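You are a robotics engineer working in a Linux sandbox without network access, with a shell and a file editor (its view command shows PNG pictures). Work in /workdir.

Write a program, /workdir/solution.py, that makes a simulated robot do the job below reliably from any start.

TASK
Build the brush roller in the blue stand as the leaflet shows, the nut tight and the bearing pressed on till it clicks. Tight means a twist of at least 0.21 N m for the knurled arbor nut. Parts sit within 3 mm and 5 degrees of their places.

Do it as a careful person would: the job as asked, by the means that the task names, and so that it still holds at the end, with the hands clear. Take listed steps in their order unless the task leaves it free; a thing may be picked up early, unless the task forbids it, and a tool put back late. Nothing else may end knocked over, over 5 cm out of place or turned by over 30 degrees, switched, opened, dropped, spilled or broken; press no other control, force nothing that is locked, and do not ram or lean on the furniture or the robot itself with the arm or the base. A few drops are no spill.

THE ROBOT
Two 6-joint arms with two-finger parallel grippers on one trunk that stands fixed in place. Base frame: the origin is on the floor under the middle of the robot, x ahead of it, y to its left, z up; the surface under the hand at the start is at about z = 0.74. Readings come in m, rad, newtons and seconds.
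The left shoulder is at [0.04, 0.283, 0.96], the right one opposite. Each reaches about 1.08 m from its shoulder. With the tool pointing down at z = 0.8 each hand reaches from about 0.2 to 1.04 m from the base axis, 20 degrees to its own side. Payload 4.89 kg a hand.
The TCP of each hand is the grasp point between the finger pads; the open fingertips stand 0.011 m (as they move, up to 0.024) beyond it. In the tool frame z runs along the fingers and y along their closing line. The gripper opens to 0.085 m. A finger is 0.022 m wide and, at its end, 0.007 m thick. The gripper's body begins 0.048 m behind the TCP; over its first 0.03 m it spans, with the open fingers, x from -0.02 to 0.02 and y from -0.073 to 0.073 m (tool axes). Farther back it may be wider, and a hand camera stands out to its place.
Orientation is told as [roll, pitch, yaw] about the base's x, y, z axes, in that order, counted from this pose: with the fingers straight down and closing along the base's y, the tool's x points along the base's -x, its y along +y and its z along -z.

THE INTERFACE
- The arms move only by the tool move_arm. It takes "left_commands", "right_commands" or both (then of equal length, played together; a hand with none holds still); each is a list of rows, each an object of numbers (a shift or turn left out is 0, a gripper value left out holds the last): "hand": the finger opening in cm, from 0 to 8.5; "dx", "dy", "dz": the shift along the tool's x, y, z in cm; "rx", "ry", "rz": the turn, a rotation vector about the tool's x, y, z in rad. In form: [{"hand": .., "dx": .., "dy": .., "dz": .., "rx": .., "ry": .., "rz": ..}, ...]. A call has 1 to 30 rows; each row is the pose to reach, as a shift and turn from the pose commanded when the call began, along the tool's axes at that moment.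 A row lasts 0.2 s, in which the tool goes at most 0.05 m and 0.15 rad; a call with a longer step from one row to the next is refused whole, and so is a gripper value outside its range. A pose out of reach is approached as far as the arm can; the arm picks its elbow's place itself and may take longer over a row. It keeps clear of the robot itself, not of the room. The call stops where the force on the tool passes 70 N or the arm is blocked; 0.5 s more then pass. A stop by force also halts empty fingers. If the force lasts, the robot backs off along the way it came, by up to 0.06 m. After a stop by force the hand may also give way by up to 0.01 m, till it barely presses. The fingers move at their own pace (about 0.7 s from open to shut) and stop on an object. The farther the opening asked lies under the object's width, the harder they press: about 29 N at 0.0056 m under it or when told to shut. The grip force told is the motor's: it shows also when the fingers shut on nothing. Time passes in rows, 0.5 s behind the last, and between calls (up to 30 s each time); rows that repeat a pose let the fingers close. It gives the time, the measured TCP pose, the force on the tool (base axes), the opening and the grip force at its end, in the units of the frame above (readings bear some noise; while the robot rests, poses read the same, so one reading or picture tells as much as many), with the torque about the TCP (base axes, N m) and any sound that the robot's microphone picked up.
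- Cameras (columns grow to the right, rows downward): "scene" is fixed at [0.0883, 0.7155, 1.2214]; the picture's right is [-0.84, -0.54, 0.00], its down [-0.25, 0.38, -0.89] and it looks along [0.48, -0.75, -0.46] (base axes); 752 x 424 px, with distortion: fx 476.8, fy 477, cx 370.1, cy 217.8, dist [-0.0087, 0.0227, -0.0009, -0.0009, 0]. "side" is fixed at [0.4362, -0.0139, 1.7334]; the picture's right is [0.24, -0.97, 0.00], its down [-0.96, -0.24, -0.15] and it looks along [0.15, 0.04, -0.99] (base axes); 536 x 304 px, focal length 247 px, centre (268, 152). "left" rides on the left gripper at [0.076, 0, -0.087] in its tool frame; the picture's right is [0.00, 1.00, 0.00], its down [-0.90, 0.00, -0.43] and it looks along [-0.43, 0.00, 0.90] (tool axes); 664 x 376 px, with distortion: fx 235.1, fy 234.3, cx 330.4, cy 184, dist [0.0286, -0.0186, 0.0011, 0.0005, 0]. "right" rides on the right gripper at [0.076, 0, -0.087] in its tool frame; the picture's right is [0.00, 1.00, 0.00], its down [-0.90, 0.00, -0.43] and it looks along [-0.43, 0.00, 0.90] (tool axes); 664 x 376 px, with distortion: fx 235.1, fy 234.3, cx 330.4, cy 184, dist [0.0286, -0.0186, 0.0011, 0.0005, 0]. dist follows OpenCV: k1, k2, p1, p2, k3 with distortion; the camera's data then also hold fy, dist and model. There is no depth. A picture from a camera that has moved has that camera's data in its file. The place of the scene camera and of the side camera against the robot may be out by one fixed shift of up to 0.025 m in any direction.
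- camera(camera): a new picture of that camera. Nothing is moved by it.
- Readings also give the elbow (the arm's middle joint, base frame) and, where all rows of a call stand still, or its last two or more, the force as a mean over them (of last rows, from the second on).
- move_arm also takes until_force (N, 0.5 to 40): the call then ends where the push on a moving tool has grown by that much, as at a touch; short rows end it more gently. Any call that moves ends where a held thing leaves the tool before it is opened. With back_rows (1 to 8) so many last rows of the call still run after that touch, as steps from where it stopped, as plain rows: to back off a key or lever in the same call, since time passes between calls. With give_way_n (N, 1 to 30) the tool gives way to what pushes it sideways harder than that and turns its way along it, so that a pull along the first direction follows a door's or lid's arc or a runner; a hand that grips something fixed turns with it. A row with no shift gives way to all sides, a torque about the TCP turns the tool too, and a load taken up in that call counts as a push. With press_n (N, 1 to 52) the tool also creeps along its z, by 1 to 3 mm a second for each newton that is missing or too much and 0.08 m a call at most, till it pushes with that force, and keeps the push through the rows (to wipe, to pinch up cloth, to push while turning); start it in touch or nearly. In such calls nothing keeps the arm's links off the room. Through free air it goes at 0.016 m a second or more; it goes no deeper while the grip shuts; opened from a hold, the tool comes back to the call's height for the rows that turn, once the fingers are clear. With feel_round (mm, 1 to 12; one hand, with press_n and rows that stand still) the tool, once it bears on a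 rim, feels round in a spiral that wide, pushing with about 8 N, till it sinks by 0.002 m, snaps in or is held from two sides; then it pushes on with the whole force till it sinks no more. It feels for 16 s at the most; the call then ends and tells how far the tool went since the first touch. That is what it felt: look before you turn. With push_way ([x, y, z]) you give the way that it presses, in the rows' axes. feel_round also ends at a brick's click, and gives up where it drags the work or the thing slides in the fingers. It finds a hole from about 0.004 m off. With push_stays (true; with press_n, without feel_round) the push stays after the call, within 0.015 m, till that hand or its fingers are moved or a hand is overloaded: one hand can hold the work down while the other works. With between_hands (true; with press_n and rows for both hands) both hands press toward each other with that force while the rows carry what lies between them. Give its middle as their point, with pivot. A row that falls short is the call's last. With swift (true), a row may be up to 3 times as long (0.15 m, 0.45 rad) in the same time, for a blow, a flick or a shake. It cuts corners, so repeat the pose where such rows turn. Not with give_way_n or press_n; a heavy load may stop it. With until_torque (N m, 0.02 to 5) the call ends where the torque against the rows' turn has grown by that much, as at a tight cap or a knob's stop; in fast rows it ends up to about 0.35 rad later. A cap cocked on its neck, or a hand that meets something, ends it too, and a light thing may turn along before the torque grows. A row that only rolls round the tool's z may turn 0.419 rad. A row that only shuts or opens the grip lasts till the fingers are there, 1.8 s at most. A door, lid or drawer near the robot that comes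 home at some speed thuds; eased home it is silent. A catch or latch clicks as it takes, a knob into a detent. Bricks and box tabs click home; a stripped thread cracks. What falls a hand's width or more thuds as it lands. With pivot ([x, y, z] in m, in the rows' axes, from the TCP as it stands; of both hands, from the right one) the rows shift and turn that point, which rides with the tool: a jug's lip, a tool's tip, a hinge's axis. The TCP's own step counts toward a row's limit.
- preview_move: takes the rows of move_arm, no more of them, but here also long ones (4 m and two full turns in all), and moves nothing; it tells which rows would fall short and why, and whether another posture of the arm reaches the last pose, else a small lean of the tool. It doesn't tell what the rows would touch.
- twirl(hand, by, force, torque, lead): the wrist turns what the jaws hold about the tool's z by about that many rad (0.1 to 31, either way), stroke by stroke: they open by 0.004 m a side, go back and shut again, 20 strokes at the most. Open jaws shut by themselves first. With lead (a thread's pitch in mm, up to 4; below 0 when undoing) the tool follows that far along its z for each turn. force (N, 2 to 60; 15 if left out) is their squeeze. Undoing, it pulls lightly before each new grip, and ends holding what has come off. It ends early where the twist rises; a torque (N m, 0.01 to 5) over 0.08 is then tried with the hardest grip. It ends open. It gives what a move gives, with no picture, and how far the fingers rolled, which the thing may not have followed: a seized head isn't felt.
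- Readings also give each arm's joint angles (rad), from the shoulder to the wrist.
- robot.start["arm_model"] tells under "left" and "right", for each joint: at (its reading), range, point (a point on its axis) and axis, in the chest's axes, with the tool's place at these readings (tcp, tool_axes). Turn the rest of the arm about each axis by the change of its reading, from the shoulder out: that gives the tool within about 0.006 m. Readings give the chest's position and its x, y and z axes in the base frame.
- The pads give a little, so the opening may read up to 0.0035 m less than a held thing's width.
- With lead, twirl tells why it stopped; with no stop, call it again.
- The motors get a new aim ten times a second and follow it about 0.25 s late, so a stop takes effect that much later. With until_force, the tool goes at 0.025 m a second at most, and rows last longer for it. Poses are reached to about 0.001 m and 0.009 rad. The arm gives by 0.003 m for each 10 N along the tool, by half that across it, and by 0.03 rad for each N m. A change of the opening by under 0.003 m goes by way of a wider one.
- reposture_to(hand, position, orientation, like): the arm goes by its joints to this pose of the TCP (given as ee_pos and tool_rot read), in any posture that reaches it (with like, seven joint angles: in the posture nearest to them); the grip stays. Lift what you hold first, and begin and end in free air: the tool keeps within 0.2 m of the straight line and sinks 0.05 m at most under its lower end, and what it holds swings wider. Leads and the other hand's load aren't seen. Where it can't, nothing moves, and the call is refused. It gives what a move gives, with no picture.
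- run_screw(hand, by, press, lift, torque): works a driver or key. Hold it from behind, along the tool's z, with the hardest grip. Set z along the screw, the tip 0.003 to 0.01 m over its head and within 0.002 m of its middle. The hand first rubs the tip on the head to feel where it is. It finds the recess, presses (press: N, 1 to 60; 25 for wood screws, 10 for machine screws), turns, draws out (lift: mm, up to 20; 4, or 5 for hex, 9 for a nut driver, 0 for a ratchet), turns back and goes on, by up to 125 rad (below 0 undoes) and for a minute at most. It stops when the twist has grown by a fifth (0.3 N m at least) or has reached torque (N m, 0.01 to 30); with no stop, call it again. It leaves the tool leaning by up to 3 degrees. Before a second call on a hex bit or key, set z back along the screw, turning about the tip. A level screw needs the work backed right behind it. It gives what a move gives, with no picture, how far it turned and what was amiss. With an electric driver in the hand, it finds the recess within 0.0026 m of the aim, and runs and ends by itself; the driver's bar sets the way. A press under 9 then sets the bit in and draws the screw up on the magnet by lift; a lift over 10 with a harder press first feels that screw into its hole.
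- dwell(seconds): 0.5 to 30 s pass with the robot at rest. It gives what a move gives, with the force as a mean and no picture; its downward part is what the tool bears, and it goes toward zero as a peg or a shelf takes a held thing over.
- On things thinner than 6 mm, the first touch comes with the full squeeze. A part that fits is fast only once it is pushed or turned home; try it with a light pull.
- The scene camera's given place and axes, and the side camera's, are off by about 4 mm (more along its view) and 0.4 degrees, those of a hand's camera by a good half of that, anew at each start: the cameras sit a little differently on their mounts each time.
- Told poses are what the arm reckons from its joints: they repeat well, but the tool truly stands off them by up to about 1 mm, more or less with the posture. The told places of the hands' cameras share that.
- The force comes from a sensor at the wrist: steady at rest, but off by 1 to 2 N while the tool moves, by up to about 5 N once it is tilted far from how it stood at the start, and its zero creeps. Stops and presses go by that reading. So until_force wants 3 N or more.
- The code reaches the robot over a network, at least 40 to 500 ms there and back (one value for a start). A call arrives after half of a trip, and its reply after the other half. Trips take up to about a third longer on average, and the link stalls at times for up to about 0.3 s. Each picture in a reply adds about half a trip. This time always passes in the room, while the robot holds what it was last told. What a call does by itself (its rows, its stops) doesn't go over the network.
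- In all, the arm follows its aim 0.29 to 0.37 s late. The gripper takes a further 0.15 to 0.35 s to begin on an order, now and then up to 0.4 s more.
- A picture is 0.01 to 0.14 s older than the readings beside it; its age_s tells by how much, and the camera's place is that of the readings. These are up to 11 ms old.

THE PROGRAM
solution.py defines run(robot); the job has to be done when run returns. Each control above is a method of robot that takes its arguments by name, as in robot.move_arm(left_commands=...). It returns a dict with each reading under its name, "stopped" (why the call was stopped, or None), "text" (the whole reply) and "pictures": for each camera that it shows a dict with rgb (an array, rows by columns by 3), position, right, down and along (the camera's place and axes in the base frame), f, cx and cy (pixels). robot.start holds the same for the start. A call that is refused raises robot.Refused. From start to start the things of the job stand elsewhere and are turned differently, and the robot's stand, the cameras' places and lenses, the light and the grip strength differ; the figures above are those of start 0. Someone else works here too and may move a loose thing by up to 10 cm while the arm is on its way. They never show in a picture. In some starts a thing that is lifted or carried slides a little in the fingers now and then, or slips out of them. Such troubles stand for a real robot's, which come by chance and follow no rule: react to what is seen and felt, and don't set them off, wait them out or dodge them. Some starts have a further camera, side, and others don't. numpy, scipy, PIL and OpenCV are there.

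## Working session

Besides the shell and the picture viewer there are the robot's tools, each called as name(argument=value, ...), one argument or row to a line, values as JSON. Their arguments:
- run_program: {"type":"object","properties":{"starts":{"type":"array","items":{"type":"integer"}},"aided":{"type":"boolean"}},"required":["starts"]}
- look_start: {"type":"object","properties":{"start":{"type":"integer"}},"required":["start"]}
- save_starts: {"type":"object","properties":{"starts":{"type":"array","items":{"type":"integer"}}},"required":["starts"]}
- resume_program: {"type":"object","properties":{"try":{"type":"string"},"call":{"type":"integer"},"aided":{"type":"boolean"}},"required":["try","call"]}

Start 0 reads:
time: 0.0
left_ee_pos: [0.5694, 0.2112, 1.0519]
left_tool_rot: [0.0, 0.0, 0.0]
left_contact_force: [0.0, 0.0, 0.0]
left_ft_torque: [0.0, 0.0, 0.0]
left_gripper_width: 0.0853
left_gripper_force: 0.1
left_joint angles: [0.143, 0.124, 0.0, 1.674, 1.796, 1.571, 0.143]
left_elbow: [0.1109, 0.4059, 1.3822]
right_ee_pos: [0.5519, -0.2196, 1.0866]
right_tool_rot: [0.0, 0.0, 0.0]
right_contact_force: [0.0, 0.0, 0.0]
right_ft_torque: [0.0, 0.0, 0.0]
right_gripper_width: 0.0853
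right_gripper_force: 0.0
right_joint angles: [0.133, 0.061, 0.0, 1.651, 1.712, 1.571, 0.131]
right_elbow: [0.085, -0.4101, 1.3839]
chest position: [-0.0002, -0.0, 0.96]
chest axes: [[1.0, 0.0, 0.0], [0.0, 1.0, 0.0], [0.0, 0.0, 1.0]]
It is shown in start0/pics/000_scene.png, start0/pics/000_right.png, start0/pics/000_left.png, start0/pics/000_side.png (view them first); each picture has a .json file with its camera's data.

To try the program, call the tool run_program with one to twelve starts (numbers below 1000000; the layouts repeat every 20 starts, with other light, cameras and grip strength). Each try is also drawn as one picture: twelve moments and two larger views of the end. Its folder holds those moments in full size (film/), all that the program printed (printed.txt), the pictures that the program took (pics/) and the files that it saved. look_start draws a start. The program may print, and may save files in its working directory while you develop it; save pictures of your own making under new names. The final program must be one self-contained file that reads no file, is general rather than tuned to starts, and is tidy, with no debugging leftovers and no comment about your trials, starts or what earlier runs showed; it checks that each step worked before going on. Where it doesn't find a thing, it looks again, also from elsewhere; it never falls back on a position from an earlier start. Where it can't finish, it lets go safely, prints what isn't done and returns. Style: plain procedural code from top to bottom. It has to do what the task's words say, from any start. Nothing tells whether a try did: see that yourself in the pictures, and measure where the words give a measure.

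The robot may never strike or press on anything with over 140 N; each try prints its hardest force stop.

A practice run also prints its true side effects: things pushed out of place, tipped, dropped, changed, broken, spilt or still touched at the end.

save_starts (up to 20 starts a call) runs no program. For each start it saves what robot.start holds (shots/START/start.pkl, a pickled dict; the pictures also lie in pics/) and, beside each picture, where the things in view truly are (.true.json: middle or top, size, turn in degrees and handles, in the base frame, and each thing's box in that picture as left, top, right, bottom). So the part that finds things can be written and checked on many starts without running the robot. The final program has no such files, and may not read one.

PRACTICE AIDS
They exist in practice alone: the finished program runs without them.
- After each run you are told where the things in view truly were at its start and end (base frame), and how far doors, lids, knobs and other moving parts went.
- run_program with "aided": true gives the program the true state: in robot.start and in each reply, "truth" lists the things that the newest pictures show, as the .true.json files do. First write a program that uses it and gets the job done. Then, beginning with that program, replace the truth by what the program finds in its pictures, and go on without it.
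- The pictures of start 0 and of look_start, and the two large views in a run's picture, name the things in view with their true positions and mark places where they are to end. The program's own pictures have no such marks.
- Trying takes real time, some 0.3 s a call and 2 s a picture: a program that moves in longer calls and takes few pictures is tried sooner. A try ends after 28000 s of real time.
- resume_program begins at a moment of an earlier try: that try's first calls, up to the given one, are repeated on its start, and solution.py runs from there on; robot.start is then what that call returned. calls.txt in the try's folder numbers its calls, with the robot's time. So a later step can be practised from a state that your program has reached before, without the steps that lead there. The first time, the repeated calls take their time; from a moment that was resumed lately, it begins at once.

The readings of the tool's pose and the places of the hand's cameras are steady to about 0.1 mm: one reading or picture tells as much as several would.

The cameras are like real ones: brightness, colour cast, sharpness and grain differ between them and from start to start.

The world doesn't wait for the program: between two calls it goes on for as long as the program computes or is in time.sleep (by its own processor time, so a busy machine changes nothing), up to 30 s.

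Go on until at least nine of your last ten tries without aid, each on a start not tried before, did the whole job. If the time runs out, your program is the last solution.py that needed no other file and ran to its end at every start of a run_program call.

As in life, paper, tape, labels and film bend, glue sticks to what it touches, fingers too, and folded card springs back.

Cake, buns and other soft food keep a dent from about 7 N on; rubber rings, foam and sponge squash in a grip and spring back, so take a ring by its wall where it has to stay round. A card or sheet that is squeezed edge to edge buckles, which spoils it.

```bash
cd /workdir; ls -laR . | head -60; for f in start0/pics/*.json; do echo $f; cat $f; echo; done; nproc; free -g; python3 -c "import cv2, scipy, numpy; print(cv2.__version__, scipy.__version__, numpy.__version__)"
```

```text
.:
total 16
drwxr-xr-x  4 agent agent 4096 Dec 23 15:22 .
drwxr-xr-x 22 root  root  4096 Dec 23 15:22 ..
drwxr-xr-x  2 agent agent 4096 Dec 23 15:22 pics
drwxr-xr-x  3 agent agent 4096 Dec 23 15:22 start0

./pics:
total 8
drwxr-xr-x 2 agent agent 4096 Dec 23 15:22 .
drwxr-xr-x 4 agent agent 4096 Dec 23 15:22 ..

./start0:
total 12
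drwxr-xr-x 3 agent agent 4096 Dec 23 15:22 .
drwxr-xr-x 4 agent agent 4096 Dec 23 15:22 ..
drwxr-xr-x 2 agent agent 4096 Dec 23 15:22 pics

./start0/pics:
total 1296
drwxr-xr-x 2 agent agent   4096 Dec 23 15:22 .
drwxr-xr-x 3 agent agent   4096 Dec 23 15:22 ..
-rw-r--r-- 1 agent agent    275 Jan  1  1970 000_left.json
-rw-r--r-- 1 agent agent 303726 Jan  1  1970 000_left.png
-rw-r--r-- 1 agent agent    275 Jan  1  1970 000_right.json
-rw-r--r-- 1 agent agent 336702 Jan  1  1970 000_right.png
-rw-r--r-- 1 agent agent    279 Jan  1  1970 000_scene.json
-rw-r--r-- 1 agent agent 416929 Jan  1  1970 000_scene.png
-rw-r--r-- 1 agent agent    198 Jan  1  1970 000_side.json
-rw-r--r-- 1 agent agent 235175 Jan  1  1970 000_side.png
start0/pics/000_left.json
{"position": [0.4936, 0.2113, 1.1391], "right": [-0.0002, 1.0, -0.0016], "down": [0.9023, 0.0009, 0.4311], "along": [0.4311, -0.0014, -0.9023], "f": 235.1, "cx": 330.4, "cy": 184.0, "fy": 234.3, "dist": [0.0286, -0.0186, 0.0011, 0.0005, 0], "model": "radial", "age_s": 0.083}
start0/pics/000_right.json
{"position": [0.4761, -0.2193, 1.174], "right": [-0.0011, 1.0, -0.0007], "down": [0.9022, 0.0013, 0.4313], "along": [0.4313, -0.0001, -0.9022], "f": 235.1, "cx": 330.4, "cy": 184.0, "fy": 234.3, "dist": [0.0286, -0.0186, 0.0011, 0.0005, 0], "model": "radial", "age_s": 0.099}
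start0/pics/000_scene.json
{"position": [0.0883, 0.7155, 1.2214], "right": [-0.8386, -0.5447, 0.0], "down": [-0.2483, 0.3822, -0.8901], "along": [0.4849, -0.7464, -0.4558], "f": 476.8, "cx": 370.1, "cy": 217.8, "fy": 477.0, "dist": [-0.0087, 0.0227, -0.0009, -0.0009, 0], "model": "radial", "age_s": 0.085}
start0/pics/000_side.json
{"position": [0.4362, -0.0139, 1.7334], "right": [0.242, -0.9703, 0.0], "down": [-0.9591, -0.2393, -0.1513], "along": [0.1468, 0.0366, -0.9885], "f": 247.1, "cx": 268.0, "cy": 152.0, "age_s": 0.105}
2
               total        used        free      shared  buff/cache   available
Mem:               3           0           3           0           0           3
Swap:              0           0           0
4.12.0 1.16.1 2.3.5
```

View /workdir/start0/pics/000_scene.png

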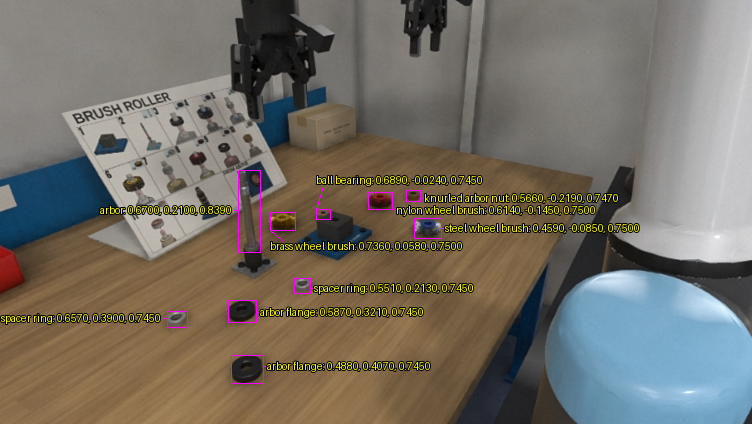

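View /workdir/start0/pics/000_right.png

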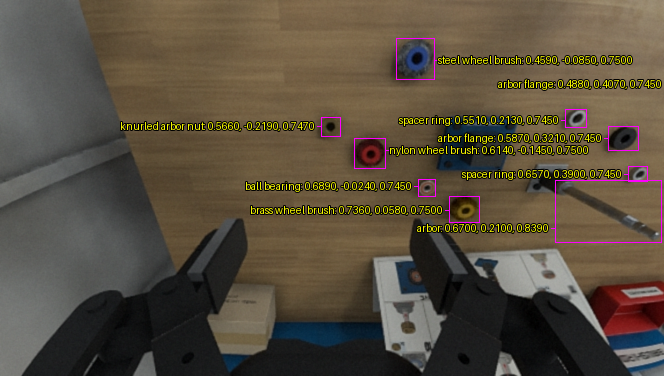

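View /workdir/start0/pics/000_left.png

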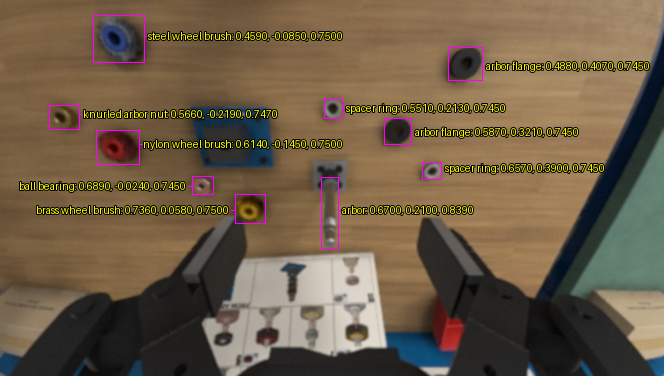

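View /workdir/start0/pics/000_side.png

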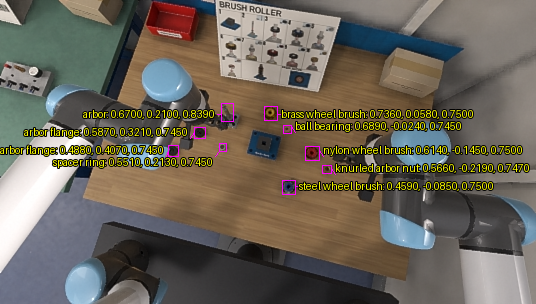

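save_starts(
  starts=[0,1,2,3,4,5,6,7,8,9,10,11,12,13,14,15,16,17,18,19],
)

```text
shots/0: start.pkl, pics/000_scene.true.json, pics/000_right.true.json, pics/000_left.true.json, pics/000_side.true.json
shots/1: start.pkl, pics/000_scene.true.json, pics/000_right.true.json, pics/000_left.true.json, pics/000_side.true.json
shots/2: start.pkl, pics/000_scene.true.json, pics/000_right.true.json, pics/000_left.true.json, pics/000_side.true.json
shots/3: start.pkl, pics/000_scene.true.json, pics/000_right.true.json, pics/000_left.true.json, pics/000_side.true.json
shots/4: start.pkl, pics/000_scene.true.json, pics/000_right.true.json, pics/000_left.true.json, pics/000_side.true.json
shots/5: start.pkl, pics/000_scene.true.json, pics/000_right.true.json, pics/000_left.true.json, pics/000_side.true.json
shots/6: start.pkl, pics/000_scene.true.json, pics/000_right.true.json, pics/000_left.true.json, pics/000_side.true.json
shots/7: start.pkl, pics/000_scene.true.json, pics/000_right.true.json, pics/000_left.true.json, pics/000_side.true.json
shots/8: start.pkl, pics/000_scene.true.json, pics/000_right.true.json, pics/000_left.true.json, pics/000_side.true.json
shots/9: start.pkl, pics/000_scene.true.json, pics/000_right.true.json, pics/000_left.true.json, pics/000_side.true.json
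shots/10: start.pkl, pics/000_scene.true.json, pics/000_right.true.json, pics/000_left.true.json, pics/000_side.true.json
shots/11: start.pkl, pics/000_scene.true.json, pics/000_right.true.json, pics/000_left.true.json, pics/000_side.true.json
shots/12: start.pkl, pics/000_scene.true.json, pics/000_right.true.json, pics/000_left.true.json, pics/000_side.true.json
shots/13: start.pkl, pics/000_scene.true.json, pics/000_right.true.json, pics/000_left.true.json, pics/000_side.true.json
shots/14: start.pkl, pics/000_scene.true.json, pics/000_right.true.json, pics/000_left.true.json, pics/000_side.true.json
shots/15: start.pkl, pics/000_scene.true.json, pics/000_right.true.json, pics/000_left.true.json, pics/000_side.true.json
shots/16: start.pkl, pics/000_scene.true.json, pics/000_right.true.json, pics/000_left.true.json, pics/000_side.true.json
shots/17: start.pkl, pics/000_scene.true.json, pics/000_right.true.json, pics/000_left.true.json, pics/000_side.true.json
shots/18: start.pkl, pics/000_scene.true.json, pics/000_right.true.json, pics/000_left.true.json, pics/000_side.true.json
shots/19: start.pkl, pics/000_scene.true.json, pics/000_right.true.json, pics/000_left.true.json, pics/000_side.true.json
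```

```bash
cd /workdir; ls shots/0 shots/0/pics; cat shots/0/pics/000_scene.true.json; echo; cat shots/0/pics/000_side.true.json; python3 -c "
import pickle
s=pickle.load(open('shots/0/start.pkl','rb'))
for k,v in s.items():
    if k=='pictures':
        for c,p in v.items(): print(c,{a:(b if a!='rgb' else b.shape) for a,b in p.items()})
    else: print(k,repr(v))
"
```

```text
shots/0:
pics
start.pkl

shots/0/pics:
000_left.json
000_left.png
000_left.true.json
000_right.json
000_right.png
000_right.true.json
000_scene.json
000_scene.png
000_scene.true.json
000_side.json
000_side.png
000_side.true.json
{"time_s": 0.0, "things": [{"name": "arbor", "centre": [0.67, 0.21, 0.839], "size": [0.028, 0.028, 0.182], "yaw": -78.0, "tilt": 0, "foot_top_z": [0.748, 0.93], "box": [238, 170, 260, 252]}, {"name": "arbor flange", "centre": [0.587, 0.321, 0.745], "size": [0.042, 0.042, 0.011], "yaw": 175.0, "tilt": 0, "foot_top_z": [0.74, 0.751], "box": [228, 300, 256, 322]}, {"name": "steel wheel brush", "centre": [0.459, -0.085, 0.75], "size": [0.055, 0.055, 0.021], "yaw": -46.0, "tilt": 0, "foot_top_z": [0.74, 0.761], "box": [414, 218, 441, 238]}, {"name": "spacer ring", "centre": [0.551, 0.213, 0.745], "size": [0.028, 0.028, 0.011], "yaw": 32.0, "tilt": 0, "foot_top_z": [0.74, 0.751], "box": [294, 278, 310, 293]}, {"name": "brass wheel brush", "centre": [0.736, 0.058, 0.75], "size": [0.055, 0.055, 0.021], "yaw": 14.0, "tilt": 0, "foot_top_z": [0.74, 0.761], "box": [270, 212, 295, 230]}, {"name": "spacer ring", "centre": [0.657, 0.39, 0.745], "size": [0.028, 0.028, 0.011], "yaw": 173.0, "tilt": 0, "foot_top_z": [0.74, 0.751], "box": [167, 311, 187, 327]}, {"name": "nylon wheel brush", "centre": [0.614, -0.145, 0.75], "size": [0.055, 0.055, 0.021], "yaw": 33.0, "tilt": 0, "foot_top_z":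 [0.74, 0.761], "box": [368, 192, 392, 209]}, {"name": "arbor flange", "centre": [0.488, 0.407, 0.745], "size": [0.042, 0.042, 0.011], "yaw": -37.0, "tilt": 0, "foot_top_z": [0.74, 0.751], "box": [231, 355, 263, 383]}, {"name": "knurled arbor nut", "centre": [0.566, -0.219, 0.747], "size": [0.033, 0.033, 0.014], "yaw": -105.0, "tilt": 0, "foot_top_z": [0.74, 0.754], "box": [406, 190, 420, 201]}, {"name": "ball bearing", "centre": [0.689, -0.024, 0.745], "size": [0.032, 0.032, 0.01], "yaw": -164.0, "tilt": 0, "foot_top_z": [0.74, 0.75], "box": [316, 209, 330, 219]}]}
{"time_s": 0.0, "things": [{"name": "arbor", "centre": [0.67, 0.21, 0.839], "size": [0.028, 0.028, 0.182], "yaw": -78.0, "tilt": 0, "foot_top_z": [0.748, 0.93], "box": [221, 103, 233, 121]}, {"name": "arbor flange", "centre": [0.587, 0.321, 0.745], "size": [0.042, 0.042, 0.011], "yaw": 175.0, "tilt": 0, "foot_top_z": [0.74, 0.751], "box": [194, 127, 205, 138]}, {"name": "steel wheel brush", "centre": [0.459, -0.085, 0.75], "size": [0.055, 0.055, 0.021], "yaw": -46.0, "tilt": 0, "foot_top_z": [0.74, 0.761], "box": [282, 180, 295, 194]}, {"name": "spacer ring", "centre": [0.551, 0.213, 0.745], "size": [0.028, 0.028, 0.011], "yaw": 32.0, "tilt": 0, "foot_top_z": [0.74, 0.751], "box": [219, 143, 226, 151]}, {"name": "brass wheel brush", "centre": [0.736, 0.058, 0.75], "size": [0.055, 0.055, 0.021], "yaw": 14.0, "tilt": 0, "foot_top_z": [0.74, 0.761], "box": [264, 106, 277, 120]}, {"name": "spacer ring", "centre": [0.657, 0.39, 0.745], "size": [0.028, 0.028, 0.011], "yaw": 173.0, "tilt": 0, "foot_top_z": [0.74, 0.751]}, {"name": "nylon wheel brush", "centre": [0.614, -0.145, 0.75], "size": [0.055, 0.055, 0.021], "yaw": 33.0, "tilt": 0, "foot_top_z": [0.74, 0.761], "box": [305, 146, 319, 160]}, {"name": "arbor flange",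 "centre": [0.488, 0.407, 0.745], "size": [0.042, 0.042, 0.011], "yaw": -37.0, "tilt": 0, "foot_top_z": [0.74, 0.751], "box": [168, 145, 178, 156]}, {"name": "knurled arbor nut", "centre": [0.566, -0.219, 0.747], "size": [0.033, 0.033, 0.014], "yaw": -105.0, "tilt": 0, "foot_top_z": [0.74, 0.754], "box": [322, 165, 331, 173]}, {"name": "ball bearing", "centre": [0.689, -0.024, 0.745], "size": [0.032, 0.032, 0.01], "yaw": -164.0, "tilt": 0, "foot_top_z": [0.74, 0.75], "box": [283, 125, 291, 133]}]}stopped None
text 'time: 0.0\nleft_ee_pos: [0.5694, 0.2112, 1.0519]\nleft_tool_rot: [0.0, 0.0, 0.0]\nleft_contact_force: [0.0, 0.0, 0.0]\nleft_ft_torque: [0.0, 0.0, 0.0]\nleft_gripper_width: 0.0853\nleft_gripper_force: 0.1\nleft_joint angles: [0.143, 0.124, 0.0, 1.674, 1.796, 1.571, 0.143]\nleft_elbow: [0.1109, 0.4059, 1.3822]\nright_ee_pos: [0.5519, -0.2196, 1.0866]\nright_tool_rot: [0.0, 0.0, 0.0]\nright_contact_force: [0.0, 0.0, 0.0]\nright_ft_torque: [0.0, 0.0, 0.0]\nright_gripper_width: 0.0853\nright_gripper_force: 0.0\nright_joint angles: [0.133, 0.061, 0.0, 1.651, 1.712, 1.571, 0.131]\nright_elbow: [0.085, -0.4101, 1.3839]\nchest position: [-0.0002, -0.0, 0.96]\nchest axes: [[1.0, 0.0, 0.0], [0.0, 1.0, 0.0], [0.0, 0.0, 1.0]]'
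time 0.0
left_ee_pos [0.5694, 0.2112, 1.0519]
left_tool_rot [0.0, 0.0, 0.0]
left_contact_force [0.0, 0.0, 0.0]
left_ft_torque [0.0, 0.0, 0.0]
left_gripper_width 0.0853
left_gripper_force 0.1
left_joint angles [0.143, 0.124, 0.0, 1.674, 1.796, 1.571, 0.143]
left_elbow [0.1109, 0.4059, 1.3822]
right_ee_pos [0.5519, -0.2196, 1.0866]
right_tool_rot [0.0, 0.0, 0.0]
right_contact_force [0.0, 0.0, 0.0]
right_ft_torque [0.0, 0.0, 0.0]
right_gripper_width 0.0853
right_gripper_force 0.0
right_joint angles [0.133, 0.061, 0.0, 1.651, 1.712, 1.571, 0.131]
right_elbow [0.085, -0.4101, 1.3839]
chest position [-0.0002, -0.0, 0.96]
chest axes [[1.0, 0.0, 0.0], [0.0, 1.0, 0.0], [0.0, 0.0, 1.0]]
scene {'position': array([0.0883, 0.7155, 1.2214]), 'right': array([-0.8386, -0.5447,  0.    ]), 'down': array([-0.2483,  0.3822, -0.8901]), 'along': array([ 0.4849, -0.7464, -0.4558]), 'f': 476.8, 'cx': 370.1, 'cy': 217.8, 'fy': 477.0, 'dist': array([-0.0087,  0.0227, -0.0009, -0.0009,  0.    ]), 'model': 'radial', 'age_s': 0.085, 'rgb': (424, 752, 3)}
right {'position': array([ 0.4761, -0.2193,  1.174 ]), 'right': array([-1.1e-03,  1.0e+00, -7.0e-04]), 'down': array([0.9022, 0.0013, 0.4313]), 'along': array([ 4.313e-01, -1.000e-04, -9.022e-01]), 'f': 235.1, 'cx': 330.4, 'cy': 184.0, 'fy': 234.3, 'dist': array([ 0.0286, -0.0186,  0.0011,  0.0005,  0.    ]), 'model': 'radial', 'age_s': 0.099, 'rgb': (376, 664, 3)}
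left {'position': array([0.4936, 0.2113, 1.1391]), 'right': array([-2.0e-04,  1.0e+00, -1.6e-03]), 'down': array([9.023e-01, 9.000e-04, 4.311e-01]), 'along': array([ 0.4311, -0.0014, -0.9023]), 'f': 235.1, 'cx': 330.4, 'cy': 184.0, 'fy': 234.3, 'dist': array([ 0.0286, -0.0186,  0.0011,  0.0005,  0.    ]), 'model': 'radial', 'age_s': 0.083, 'rgb': (376, 664, 3)}
side {'position': array([ 0.4362, -0.0139,  1.7334]), 'right': array([ 0.242 , -0.9703,  0.    ]), 'down': array([-0.9591, -0.2393, -0.1513]), 'along': array([ 0.1468,  0.0366, -0.9885]), 'f': 247.1, 'cx': 268.0, 'cy': 152.0, 'age_s': 0.105, 'rgb': (304, 536, 3)}
arm_model {'left': {'at': [0.14294, 0.12322, 0.0, 1.67342, 1.79594, 1.57027, 0.14294], 'range': [[-2.96706, 2.96706], [-1.65806, 1.95477], [0.0, 0.0], [0.03491, 2.86234], [-1.15192, 4.76475], [-2.96706, 2.96706], [-3.05433, 3.05433]], 'point': [[0.06, 0.42, 0.0], [0.0404, 0.2834, 0.0], [0.0404, 0.2834, 0.0], [0.1107, 0.4056, 0.4218], [0.4889, 0.3512, 0.334], [0.4708, 0.2255, 0.334], [0.5697, 0.2112, 0.2339]], 'axis': [[0.0, 0.0, -1.0], [0.1424, 0.9898, 0.0], [0.0, 0.0, 0.0], [0.1424, 0.9898, 0.0], [-0.1424, -0.9898, 0.0], [0.9898, -0.1424, -0.0007], [0.0008, 0.0004, 1.0]], 'slides': [False, False, False, False, False, False, False], 'tcp': [0.5696, 0.2112, 0.0918], 'tool_axes': [[-1.0, 0.0, 0.0008], [0.0, 1.0, -0.0004], [-0.0008, -0.0004, -1.0]]}, 'right': {'at': [0.13212, 0.06109, 0.0, 1.65143, 1.71199, 1.57027, 0.13142], 'range': [[-2.96706, 2.96706], [-1.65806, 1.95477], [0.0, 0.0], [0.03491, 2.86234], [-1.15192, 4.76475], [-2.96706, 2.96706], [-3.05433, 3.05433]], 'point': [[0.06, -0.42, 0.0], [0.0418, -0.2832, 0.0], [0.0418, -0.2832, 0.0], [0.0848, -0.4096, 0.4242], [0.4695, -0.3585, 0.3688], [0.4528, -0.2326, 0.3688], [0.5518, -0.2194, 0.2687]], 'axis':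 [[0.0, 0.0, 1.0], [-0.1317, 0.9913, 0.0], [0.0, 0.0, 0.0], [-0.1317, 0.9913, 0.0], [0.1317, -0.9913, 0.0], [-0.9913, -0.1317, 0.0007], [-0.0007, 0.0003, -1.0]], 'slides': [False, False, False, False, False, False, False], 'tcp': [0.5517, -0.2194, 0.1267], 'tool_axes': [[-1.0, -0.0007, 0.0007], [-0.0007, 1.0, 0.0003], [-0.0007, 0.0003, -1.0]]}}
```

look_start(
  start=1,
)

```text
time: 0.0
left_ee_pos: [0.6579, 0.3073, 1.0998]
left_tool_rot: [0.0, -0.002, -0.002]
left_contact_force: [0.0, 0.0, 0.0]
left_ft_torque: [0.0, 0.0, 0.0]
left_gripper_width: 0.0852
left_gripper_force: 0.0
left_joint angles: [-0.035, 0.244, 0.0, 1.405, 1.649, 1.571, -0.037]
left_elbow: [0.1631, 0.4168, 1.3719]
right_ee_pos: [0.5707, -0.2311, 1.0168]
right_tool_rot: [0.0, 0.0, 0.0]
right_contact_force: [0.0, 0.0, 0.0]
right_ft_torque: [0.0, 0.0, 0.0]
right_gripper_width: 0.0852
right_gripper_force: 0.1
right_joint angles: [0.106, 0.131, 0.0, 1.758, 1.888, 1.571, 0.105]
right_elbow: [0.1139, -0.407, 1.3811]
chest position: [-0.0, -0.0, 0.96]
chest axes: [[1.0, 0.0, 0.0], [0.0, 1.0, 0.0], [0.0, 0.0, 1.0]]
pictures: runs/002_start1/pics/000_scene.png, runs/002_start1/pics/000_right.png, runs/002_start1/pics/000_left.png, runs/002_start1/pics/000_side.png
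```

```bash
cd /workdir; python3 -c "
import cv2,numpy as np,pickle,json,glob
for cam,(w,h) in [('scene',(752,424)),('left',(664,376)),('right',(664,376))]:
  for part in range(4):
    ims=[]
    for s in range(part*6,min(20,part*6+6)):
        st=pickle.load(open(f'shots/{s}/start.pkl','rb'))
        im=st['pictures'][cam]['rgb'][:,:,::-1].copy()
        im=cv2.resize(im,(w,h))
        cv2.putText(im,str(s),(5,25),0,1,(0,255,255),2)
        ims.append(im)
    while len(ims)<6: ims.append(np.zeros_like(ims[0]))
    cv2.imwrite(f'pics/{cam}{part}.png',np.vstack([np.hstack(ims[i:i+2]) for i in (0,2,4)]))
for s in range(20):
    st=pickle.load(open(f'shots/{s}/start.pkl','rb'))
    print('---',s,{c:(p['rgb'].shape[:2],p['f']) for c,p in st['pictures'].items()},st['left_ee_pos'],st['right_ee_pos'],st['chest position'])
    seen={}
    for f in glob.glob(f'shots/{s}/pics/*.true.json'):
        for t in json.load(open(f))['things']:
            seen[(t['name'],tuple(t['centre']))]=t
    print('; '.join(f\"{k[0]} {k[1]} {t['size'][0]}x{t['size'][2]}\" for k,t in sorted(seen.items())))
"
```

```text
--- 0 {'scene': ((424, 752), 476.8), 'right': ((376, 664), 235.1), 'left': ((376, 664), 235.1), 'side': ((304, 536), 247.1)} [0.5694, 0.2112, 1.0519] [0.5519, -0.2196, 1.0866] [-0.0002, -0.0, 0.96]
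arbor (0.67, 0.21, 0.839) 0.028x0.182; arbor flange (0.488, 0.407, 0.745) 0.042x0.011; arbor flange (0.587, 0.321, 0.745) 0.042x0.011; ball bearing (0.689, -0.024, 0.745) 0.032x0.01; brass wheel brush (0.736, 0.058, 0.75) 0.055x0.021; knurled arbor nut (0.566, -0.219, 0.747) 0.033x0.014; nylon wheel brush (0.614, -0.145, 0.75) 0.055x0.021; spacer ring (0.551, 0.213, 0.745) 0.028x0.011; spacer ring (0.657, 0.39, 0.745) 0.028x0.011; steel wheel brush (0.459, -0.085, 0.75) 0.055x0.021
--- 1 {'scene': ((424, 752), 573.5), 'right': ((376, 664), 235.1), 'left': ((376, 664), 235.1), 'side': ((304, 536), 298.0)} [0.6579, 0.3073, 1.0998] [0.5707, -0.2311, 1.0168] [-0.0, -0.0, 0.96]
arbor (0.72, 0.26, 0.839) 0.028x0.182; arbor flange (0.491, 0.193, 0.745) 0.042x0.011; arbor flange (0.743, 0.405, 0.745) 0.042x0.011; ball bearing (0.617, 0.011, 0.745) 0.032x0.01; brass wheel brush (0.537, -0.182, 0.75) 0.055x0.021; knurled arbor nut (0.688, -0.082, 0.747) 0.033x0.014; nylon wheel brush (0.717, -0.243, 0.75) 0.055x0.021; spacer ring (0.586, 0.242, 0.745) 0.028x0.011; spacer ring (0.759, 0.207, 0.745) 0.028x0.011; steel wheel brush (0.799, 0.131, 0.75) 0.055x0.021
--- 2 {'scene': ((424, 752), 573.5), 'right': ((376, 664), 235.1), 'left': ((376, 664), 235.1), 'side': ((304, 536), 417.6)} [0.6343, 0.2318, 1.0345] [0.5753, -0.2836, 1.0732] [-0.0, 0.0002, 0.96]
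arbor (0.72, 0.26, 0.839) 0.028x0.182; arbor flange (0.501, 0.017, 0.745) 0.042x0.011; arbor flange (0.751, 0.037, 0.745) 0.042x0.011; ball bearing (0.52, -0.126, 0.745) 0.032x0.01; brass wheel brush (0.589, -0.031, 0.75) 0.055x0.021; knurled arbor nut (0.763, -0.108, 0.747) 0.033x0.014; nylon wheel brush (0.625, -0.251, 0.75) 0.055x0.021; spacer ring (0.811, 0.177, 0.745) 0.028x0.011; spacer ring (0.821, 0.497, 0.745) 0.028x0.011; steel wheel brush (0.733, -0.201, 0.75) 0.055x0.021
--- 3 {'scene': ((424, 752), 496.7), 'right': ((376, 664), 235.1), 'left': ((376, 664), 235.1), 'side': ((304, 536), 417.6)} [0.603, 0.2105, 1.0673] [0.5882, -0.2644, 1.098] [0.0001, -0.0001, 0.9601]
arbor (0.67, 0.21, 0.839) 0.028x0.182; arbor flange (0.451, 0.173, 0.745) 0.042x0.011; arbor flange (0.576, 0.484, 0.745) 0.042x0.011; ball bearing (0.679, -0.087, 0.745) 0.032x0.01; brass wheel brush (0.57, -0.116, 0.75) 0.055x0.021; knurled arbor nut (0.777, -0.086, 0.747) 0.033x0.014; nylon wheel brush (0.531, 0.14, 0.75) 0.055x0.021; spacer ring (0.559, 0.253, 0.745) 0.028x0.011; spacer ring (0.847, 0.23, 0.745) 0.028x0.011; steel wheel brush (0.646, -0.219, 0.75) 0.055x0.021
--- 4 {'scene': ((424, 752), 573.5), 'right': ((376, 664), 235.1), 'left': ((376, 664), 235.1), 'side': ((304, 536), 417.6)} [0.5496, 0.1105, 1.0345] [0.5704, -0.3588, 1.0077] [0.0, 0.0, 0.96]
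arbor (0.72, 0.16, 0.839) 0.028x0.182; arbor flange (0.78, -0.051, 0.745) 0.042x0.011; arbor flange (0.82, 0.109, 0.745) 0.042x0.011; ball bearing (0.489, -0.239, 0.745) 0.032x0.01; brass wheel brush (0.528, -0.037, 0.75) 0.055x0.021; knurled arbor nut (0.729, -0.202, 0.747) 0.033x0.014; nylon wheel brush (0.725, -0.35, 0.75) 0.055x0.021; spacer ring (0.655, 0.391, 0.745) 0.028x0.011; spacer ring (0.698, 0.316, 0.745) 0.028x0.011; steel wheel brush (0.658, -0.093, 0.75) 0.055x0.021
--- 5 {'scene': ((424, 752), 573.5), 'right': ((376, 664), 235.1), 'left': ((376, 664), 235.1), 'side': ((304, 536), 332.2)} [0.5339, 0.1714, 1.1027] [0.5201, -0.2086, 1.0254] [0.0, 0.0, 0.9599]
arbor (0.77, 0.21, 0.839) 0.028x0.182; arbor flange (0.786, 0.328, 0.745) 0.042x0.011; arbor flange (0.838, 0.035, 0.745) 0.042x0.011; ball bearing (0.787, -0.188, 0.745) 0.032x0.01; brass wheel brush (0.797, -0.329, 0.75) 0.055x0.021; knurled arbor nut (0.695, -0.077, 0.747) 0.033x0.014; nylon wheel brush (0.625, -0.155, 0.75) 0.055x0.021; spacer ring (0.547, 0.107, 0.745) 0.028x0.011; spacer ring (0.86, 0.12, 0.745) 0.028x0.011; steel wheel brush (0.871, -0.06, 0.75) 0.055x0.021
--- 6 {'scene': ((424, 752), 545.3), 'right': ((376, 664), 235.1), 'left': ((376, 664), 235.1), 'side': ((304, 536), 345.7)} [0.6288, 0.2607, 1.076] [0.5955, -0.3827, 1.0486] [0.0, -0.0001, 0.9599]
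arbor (0.67, 0.26, 0.839) 0.028x0.182; arbor flange (0.503, -0.024, 0.745) 0.042x0.011; arbor flange (0.568, 0.398, 0.745) 0.042x0.011; ball bearing (0.691, -0.093, 0.745) 0.032x0.01; brass wheel brush (0.754, 0.095, 0.75) 0.055x0.021; knurled arbor nut (0.81, -0.315, 0.747) 0.033x0.014; leaflet (0.931, 0.079, 0.873) 0.42x0.265; nylon wheel brush (0.509, -0.148, 0.75) 0.055x0.021; spacer ring (0.696, 0.178, 0.745) 0.028x0.011; spacer ring (0.744, 0.301, 0.745) 0.028x0.011; steel wheel brush (0.442, -0.322, 0.75) 0.055x0.021
--- 7 {'scene': ((424, 752), 573.5), 'right': ((376, 664), 235.1), 'left': ((376, 664), 235.1), 'side': ((304, 536), 339.5)} [0.6791, 0.3146, 1.0257] [0.603, -0.2524, 1.069] [-0.0, -0.0001, 0.96]
arbor (0.72, 0.26, 0.839) 0.028x0.182; arbor flange (0.61, 0.384, 0.745) 0.042x0.011; arbor flange (0.826, 0.206, 0.745) 0.042x0.011; ball bearing (0.663, -0.285, 0.745) 0.032x0.01; brass wheel brush (0.822, 0.005, 0.75) 0.055x0.021; knurled arbor nut (0.69, -0.143, 0.747) 0.033x0.014; nylon wheel brush (0.592, -0.069, 0.75) 0.055x0.021; spacer ring (0.73, 0.434, 0.745) 0.028x0.011; spacer ring (0.823, 0.292, 0.745) 0.028x0.011; steel wheel brush (0.728, 0.092, 0.75) 0.055x0.021
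--- 8 {'scene': ((424, 752), 526.2), 'right': ((376, 664), 235.1), 'left': ((376, 664), 235.1), 'side': ((304, 536), 275.5)} [0.6896, 0.2333, 1.0161] [0.5137, -0.2244, 1.087] [-0.0, -0.0002, 0.96]
arbor (0.67, 0.21, 0.839) 0.028x0.182; arbor flange (0.519, 0.258, 0.745) 0.042x0.011; arbor flange (0.728, -0.027, 0.745) 0.042x0.011; ball bearing (0.621, -0.088, 0.745) 0.032x0.01; brass wheel brush (0.642, -0.182, 0.75) 0.055x0.021; knurled arbor nut (0.727, -0.194, 0.747) 0.033x0.014; leaflet (0.976, 0.084, 0.873) 0.42x0.265; nylon wheel brush (0.397, -0.178, 0.75) 0.055x0.021; spacer ring (0.645, 0.42, 0.745) 0.028x0.011; spacer ring (0.806, 0.061, 0.745) 0.028x0.011; steel wheel brush (0.477, -0.034, 0.75) 0.055x0.021
--- 9 {'scene': ((424, 752), 573.5), 'right': ((376, 664), 235.1), 'left': ((376, 664), 235.1), 'side': ((304, 536), 335.7)} [0.5332, 0.1732, 1.0141] [0.6045, -0.2326, 1.0959] [-0.0001, -0.0001, 0.9599]
arbor (0.72, 0.21, 0.839) 0.028x0.182; arbor flange (0.627, 0.292, 0.745) 0.042x0.011; arbor flange (0.866, 0.338, 0.745) 0.042x0.011; ball bearing (0.726, -0.034, 0.745) 0.032x0.01; brass wheel brush (0.498, 0.09, 0.75) 0.055x0.021; knurled arbor nut (0.647, -0.178, 0.747) 0.033x0.014; nylon wheel brush (0.793, -0.113, 0.75) 0.055x0.021; spacer ring (0.584, 0.226, 0.745) 0.028x0.011; spacer ring (0.818, 0.056, 0.745) 0.028x0.011; steel wheel brush (0.54, -0.266, 0.75) 0.055x0.021
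--- 10 {'scene': ((424, 752), 573.5), 'right': ((376, 664), 235.1), 'left': ((376, 664), 235.1), 'side': ((304, 536), 271.3)} [0.5502, 0.1072, 1.0013] [0.5538, -0.4311, 1.025] [0.0001, -0.0, 0.9599]
arbor (0.72, 0.11, 0.839) 0.028x0.182; arbor flange (0.536, 0.104, 0.745) 0.042x0.011; arbor flange (0.762, -0.027, 0.745) 0.042x0.011; ball bearing (0.703, -0.37, 0.745) 0.032x0.01; brass wheel brush (0.612, -0.184, 0.75) 0.055x0.021; knurled arbor nut (0.649, -0.262, 0.747) 0.033x0.014; nylon wheel brush (0.565, -0.278, 0.75) 0.055x0.021; spacer ring (0.522, 0.01, 0.745) 0.028x0.011; spacer ring (0.75, 0.258, 0.745) 0.028x0.011; steel wheel brush (0.783, -0.197, 0.75) 0.055x0.021
--- 11 {'scene': ((424, 752), 573.5), 'right': ((376, 664), 235.1), 'left': ((376, 664), 235.1), 'side': ((304, 536), 320.9)} [0.5326, 0.1746, 1.1042] [0.5372, -0.3304, 1.0472] [-0.0002, -0.0002, 0.96]
arbor (0.67, 0.16, 0.839) 0.028x0.182; arbor flange (0.704, -0.033, 0.745) 0.042x0.011; arbor flange (0.714, 0.062, 0.745) 0.042x0.011; ball bearing (0.505, -0.239, 0.745) 0.032x0.01; brass wheel brush (0.507, -0.039, 0.75) 0.055x0.021; knurled arbor nut (0.653, -0.177, 0.747) 0.033x0.014; nylon wheel brush (0.558, -0.362, 0.75) 0.055x0.021; spacer ring (0.481, 0.129, 0.745) 0.028x0.011; spacer ring (0.556, 0.124, 0.745) 0.028x0.011; steel wheel brush (0.41, -0.038, 0.75) 0.055x0.021
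--- 12 {'scene': ((424, 752), 559.5), 'right': ((376, 664), 235.1), 'left': ((376, 664), 235.1), 'side': ((304, 536), 363.5)} [0.5527, 0.0934, 1.0839] [0.4553, -0.4175, 1.0799] [-0.0, -0.0001, 0.9601]
arbor (0.72, 0.11, 0.839) 0.028x0.182; arbor flange (0.565, 0.184, 0.745) 0.042x0.011; arbor flange (0.797, 0.183, 0.745) 0.042x0.011; ball bearing (0.504, -0.125, 0.745) 0.032x0.01; brass wheel brush (0.796, -0.141, 0.75) 0.055x0.021; knurled arbor nut (0.86, -0.335, 0.747) 0.033x0.014; nylon wheel brush (0.501, -0.381, 0.75) 0.055x0.021; spacer ring (0.715, 0.295, 0.745) 0.028x0.011; spacer ring (0.841, 0.041, 0.745) 0.028x0.011; steel wheel brush (0.696, -0.313, 0.75) 0.055x0.021
--- 13 {'scene': ((424, 752), 551.5), 'right': ((376, 664), 235.1), 'left': ((376, 664), 235.1), 'side': ((304, 536), 417.6)} [0.5274, 0.1911, 1.0527] [0.5341, -0.1706, 1.0718] [0.0002, 0.0, 0.96]
arbor (0.72, 0.26, 0.839) 0.028x0.182; arbor flange (0.501, 0.236, 0.745) 0.042x0.011; arbor flange (0.605, 0.319, 0.745) 0.042x0.011; ball bearing (0.613, 0.003, 0.745) 0.032x0.01; brass wheel brush (0.728, -0.057, 0.75) 0.055x0.021; knurled arbor nut (0.808, 0.091, 0.747) 0.033x0.014; nylon wheel brush (0.699, -0.223, 0.75) 0.055x0.021; spacer ring (0.571, 0.088, 0.745) 0.028x0.011; spacer ring (0.674, 0.499, 0.745) 0.028x0.011; steel wheel brush (0.839, -0.059, 0.75) 0.055x0.021
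--- 14 {'scene': ((424, 752), 573.5), 'right': ((376, 664), 235.1), 'left': ((376, 664), 235.1), 'side': ((304, 536), 311.5)} [0.5409, 0.2626, 1.0283] [0.4926, -0.2667, 1.0777] [0.0, -0.0001, 0.9599]
arbor (0.72, 0.26, 0.839) 0.028x0.182; arbor flange (0.541, 0.128, 0.745) 0.042x0.011; arbor flange (0.628, 0.429, 0.745) 0.042x0.011; ball bearing (0.83, -0.079, 0.745) 0.032x0.01; brass wheel brush (0.547, -0.01, 0.75) 0.055x0.021; knurled arbor nut (0.769, -0.309, 0.747) 0.033x0.014; nylon wheel brush (0.592, -0.209, 0.75) 0.055x0.021; spacer ring (0.572, 0.222, 0.745) 0.028x0.011; spacer ring (0.733, 0.184, 0.745) 0.028x0.011; steel wheel brush (0.805, 0.134, 0.75) 0.055x0.021
--- 15 {'scene': ((424, 752), 573.5), 'right': ((376, 664), 235.1), 'left': ((376, 664), 235.1), 'side': ((304, 536), 301.7)} [0.542, 0.1433, 1.0936] [0.5759, -0.2914, 1.1014] [0.0002, -0.0001, 0.96]
arbor (0.67, 0.21, 0.839) 0.028x0.182; arbor flange (0.567, 0.189, 0.745) 0.042x0.011; arbor flange (0.784, 0.022, 0.745) 0.042x0.011; ball bearing (0.513, -0.062, 0.745) 0.032x0.01; brass wheel brush (0.612, -0.154, 0.75) 0.055x0.021; knurled arbor nut (0.726, -0.322, 0.747) 0.033x0.014; nylon wheel brush (0.528, -0.223, 0.75) 0.055x0.021; spacer ring (0.441, 0.104, 0.745) 0.028x0.011; spacer ring (0.629, 0.155, 0.745) 0.028x0.011; steel wheel brush (0.474, 0.032, 0.75) 0.055x0.021
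--- 16 {'scene': ((424, 752), 558.7), 'right': ((376, 664), 235.1), 'left': ((376, 664), 235.1), 'side': ((304, 536), 369.0)} [0.6488, 0.2648, 1.0069] [0.5603, -0.2205, 1.0554] [-0.0, -0.0002, 0.9599]
arbor (0.72, 0.16, 0.839) 0.028x0.182; arbor flange (0.775, 0.271, 0.745) 0.042x0.011; arbor flange (0.801, 0.099, 0.745) 0.042x0.011; ball bearing (0.582, -0.296, 0.745) 0.032x0.01; brass wheel brush (0.79, 0.018, 0.75) 0.055x0.021; knurled arbor nut (0.713, -0.208, 0.747) 0.033x0.014; nylon wheel brush (0.794, -0.168, 0.75) 0.055x0.021; spacer ring (0.551, 0.265, 0.745) 0.028x0.011; spacer ring (0.598, 0.163, 0.745) 0.028x0.011; steel wheel brush (0.55, -0.102, 0.75) 0.055x0.021
--- 17 {'scene': ((424, 752), 467.6), 'right': ((376, 664), 235.1), 'left': ((376, 664), 235.1), 'side': ((304, 536), 356.3)} [0.5316, 0.1775, 1.0685] [0.5856, -0.3268, 1.0112] [-0.0, -0.0001, 0.9601]
arbor (0.67, 0.21, 0.839) 0.028x0.182; arbor flange (0.465, 0.052, 0.745) 0.042x0.011; arbor flange (0.752, 0.076, 0.745) 0.042x0.011; ball bearing (0.554, -0.347, 0.745) 0.032x0.01; brass wheel brush (0.724, -0.211, 0.75) 0.055x0.021; knurled arbor nut (0.483, -0.064, 0.747) 0.033x0.014; nylon wheel brush (0.742, -0.038, 0.75) 0.055x0.021; spacer ring (0.497, 0.218, 0.745) 0.028x0.011; spacer ring (0.548, 0.381, 0.745) 0.028x0.011; steel wheel brush (0.575, -0.164, 0.75) 0.055x0.021
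--- 18 {'scene': ((424, 752), 573.5), 'right': ((376, 664), 235.1), 'left': ((376, 664), 235.1), 'side': ((304, 536), 417.6)} [0.6203, 0.2024, 1.0188] [0.534, -0.2735, 1.0726] [-0.0001, 0.0, 0.9599]
arbor (0.67, 0.26, 0.839) 0.028x0.182; arbor flange (0.527, 0.279, 0.745) 0.042x0.011; arbor flange (0.646, 0.401, 0.745) 0.042x0.011; ball bearing (0.787, -0.141, 0.745) 0.032x0.01; brass wheel brush (0.375, -0.047, 0.75) 0.055x0.021; knurled arbor nut (0.641, -0.278, 0.747) 0.033x0.014; leaflet (0.947, 0.117, 0.873) 0.42x0.265; nylon wheel brush (0.679, -0.169, 0.75) 0.055x0.021; spacer ring (0.57, 0.46, 0.745) 0.028x0.011; spacer ring (0.741, 0.193, 0.745) 0.028x0.011; steel wheel brush (0.755, 0.001, 0.75) 0.055x0.021
--- 19 {'scene': ((424, 752), 532.8), 'right': ((376, 664), 235.1), 'left': ((376, 664), 235.1), 'side': ((304, 536), 386.1)} [0.5739, 0.206, 1.0495] [0.572, -0.2469, 1.0695] [-0.0, 0.0, 0.9601]
arbor (0.67, 0.31, 0.839) 0.028x0.182; arbor flange (0.499, 0.48, 0.745) 0.042x0.011; arbor flange (0.512, 0.214, 0.745) 0.042x0.011; ball bearing (0.594, 0.017, 0.745) 0.032x0.01; brass wheel brush (0.462, -0.224, 0.75) 0.055x0.021; knurled arbor nut (0.556, -0.307, 0.747) 0.033x0.014; leaflet (0.96, 0.21, 0.873) 0.42x0.265; nylon wheel brush (0.754, 0.155, 0.75) 0.055x0.021; spacer ring (0.603, 0.52, 0.745) 0.028x0.011; spacer ring (0.658, 0.399, 0.745) 0.028x0.011; steel wheel brush (0.75, -0.064, 0.75) 0.055x0.021
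```

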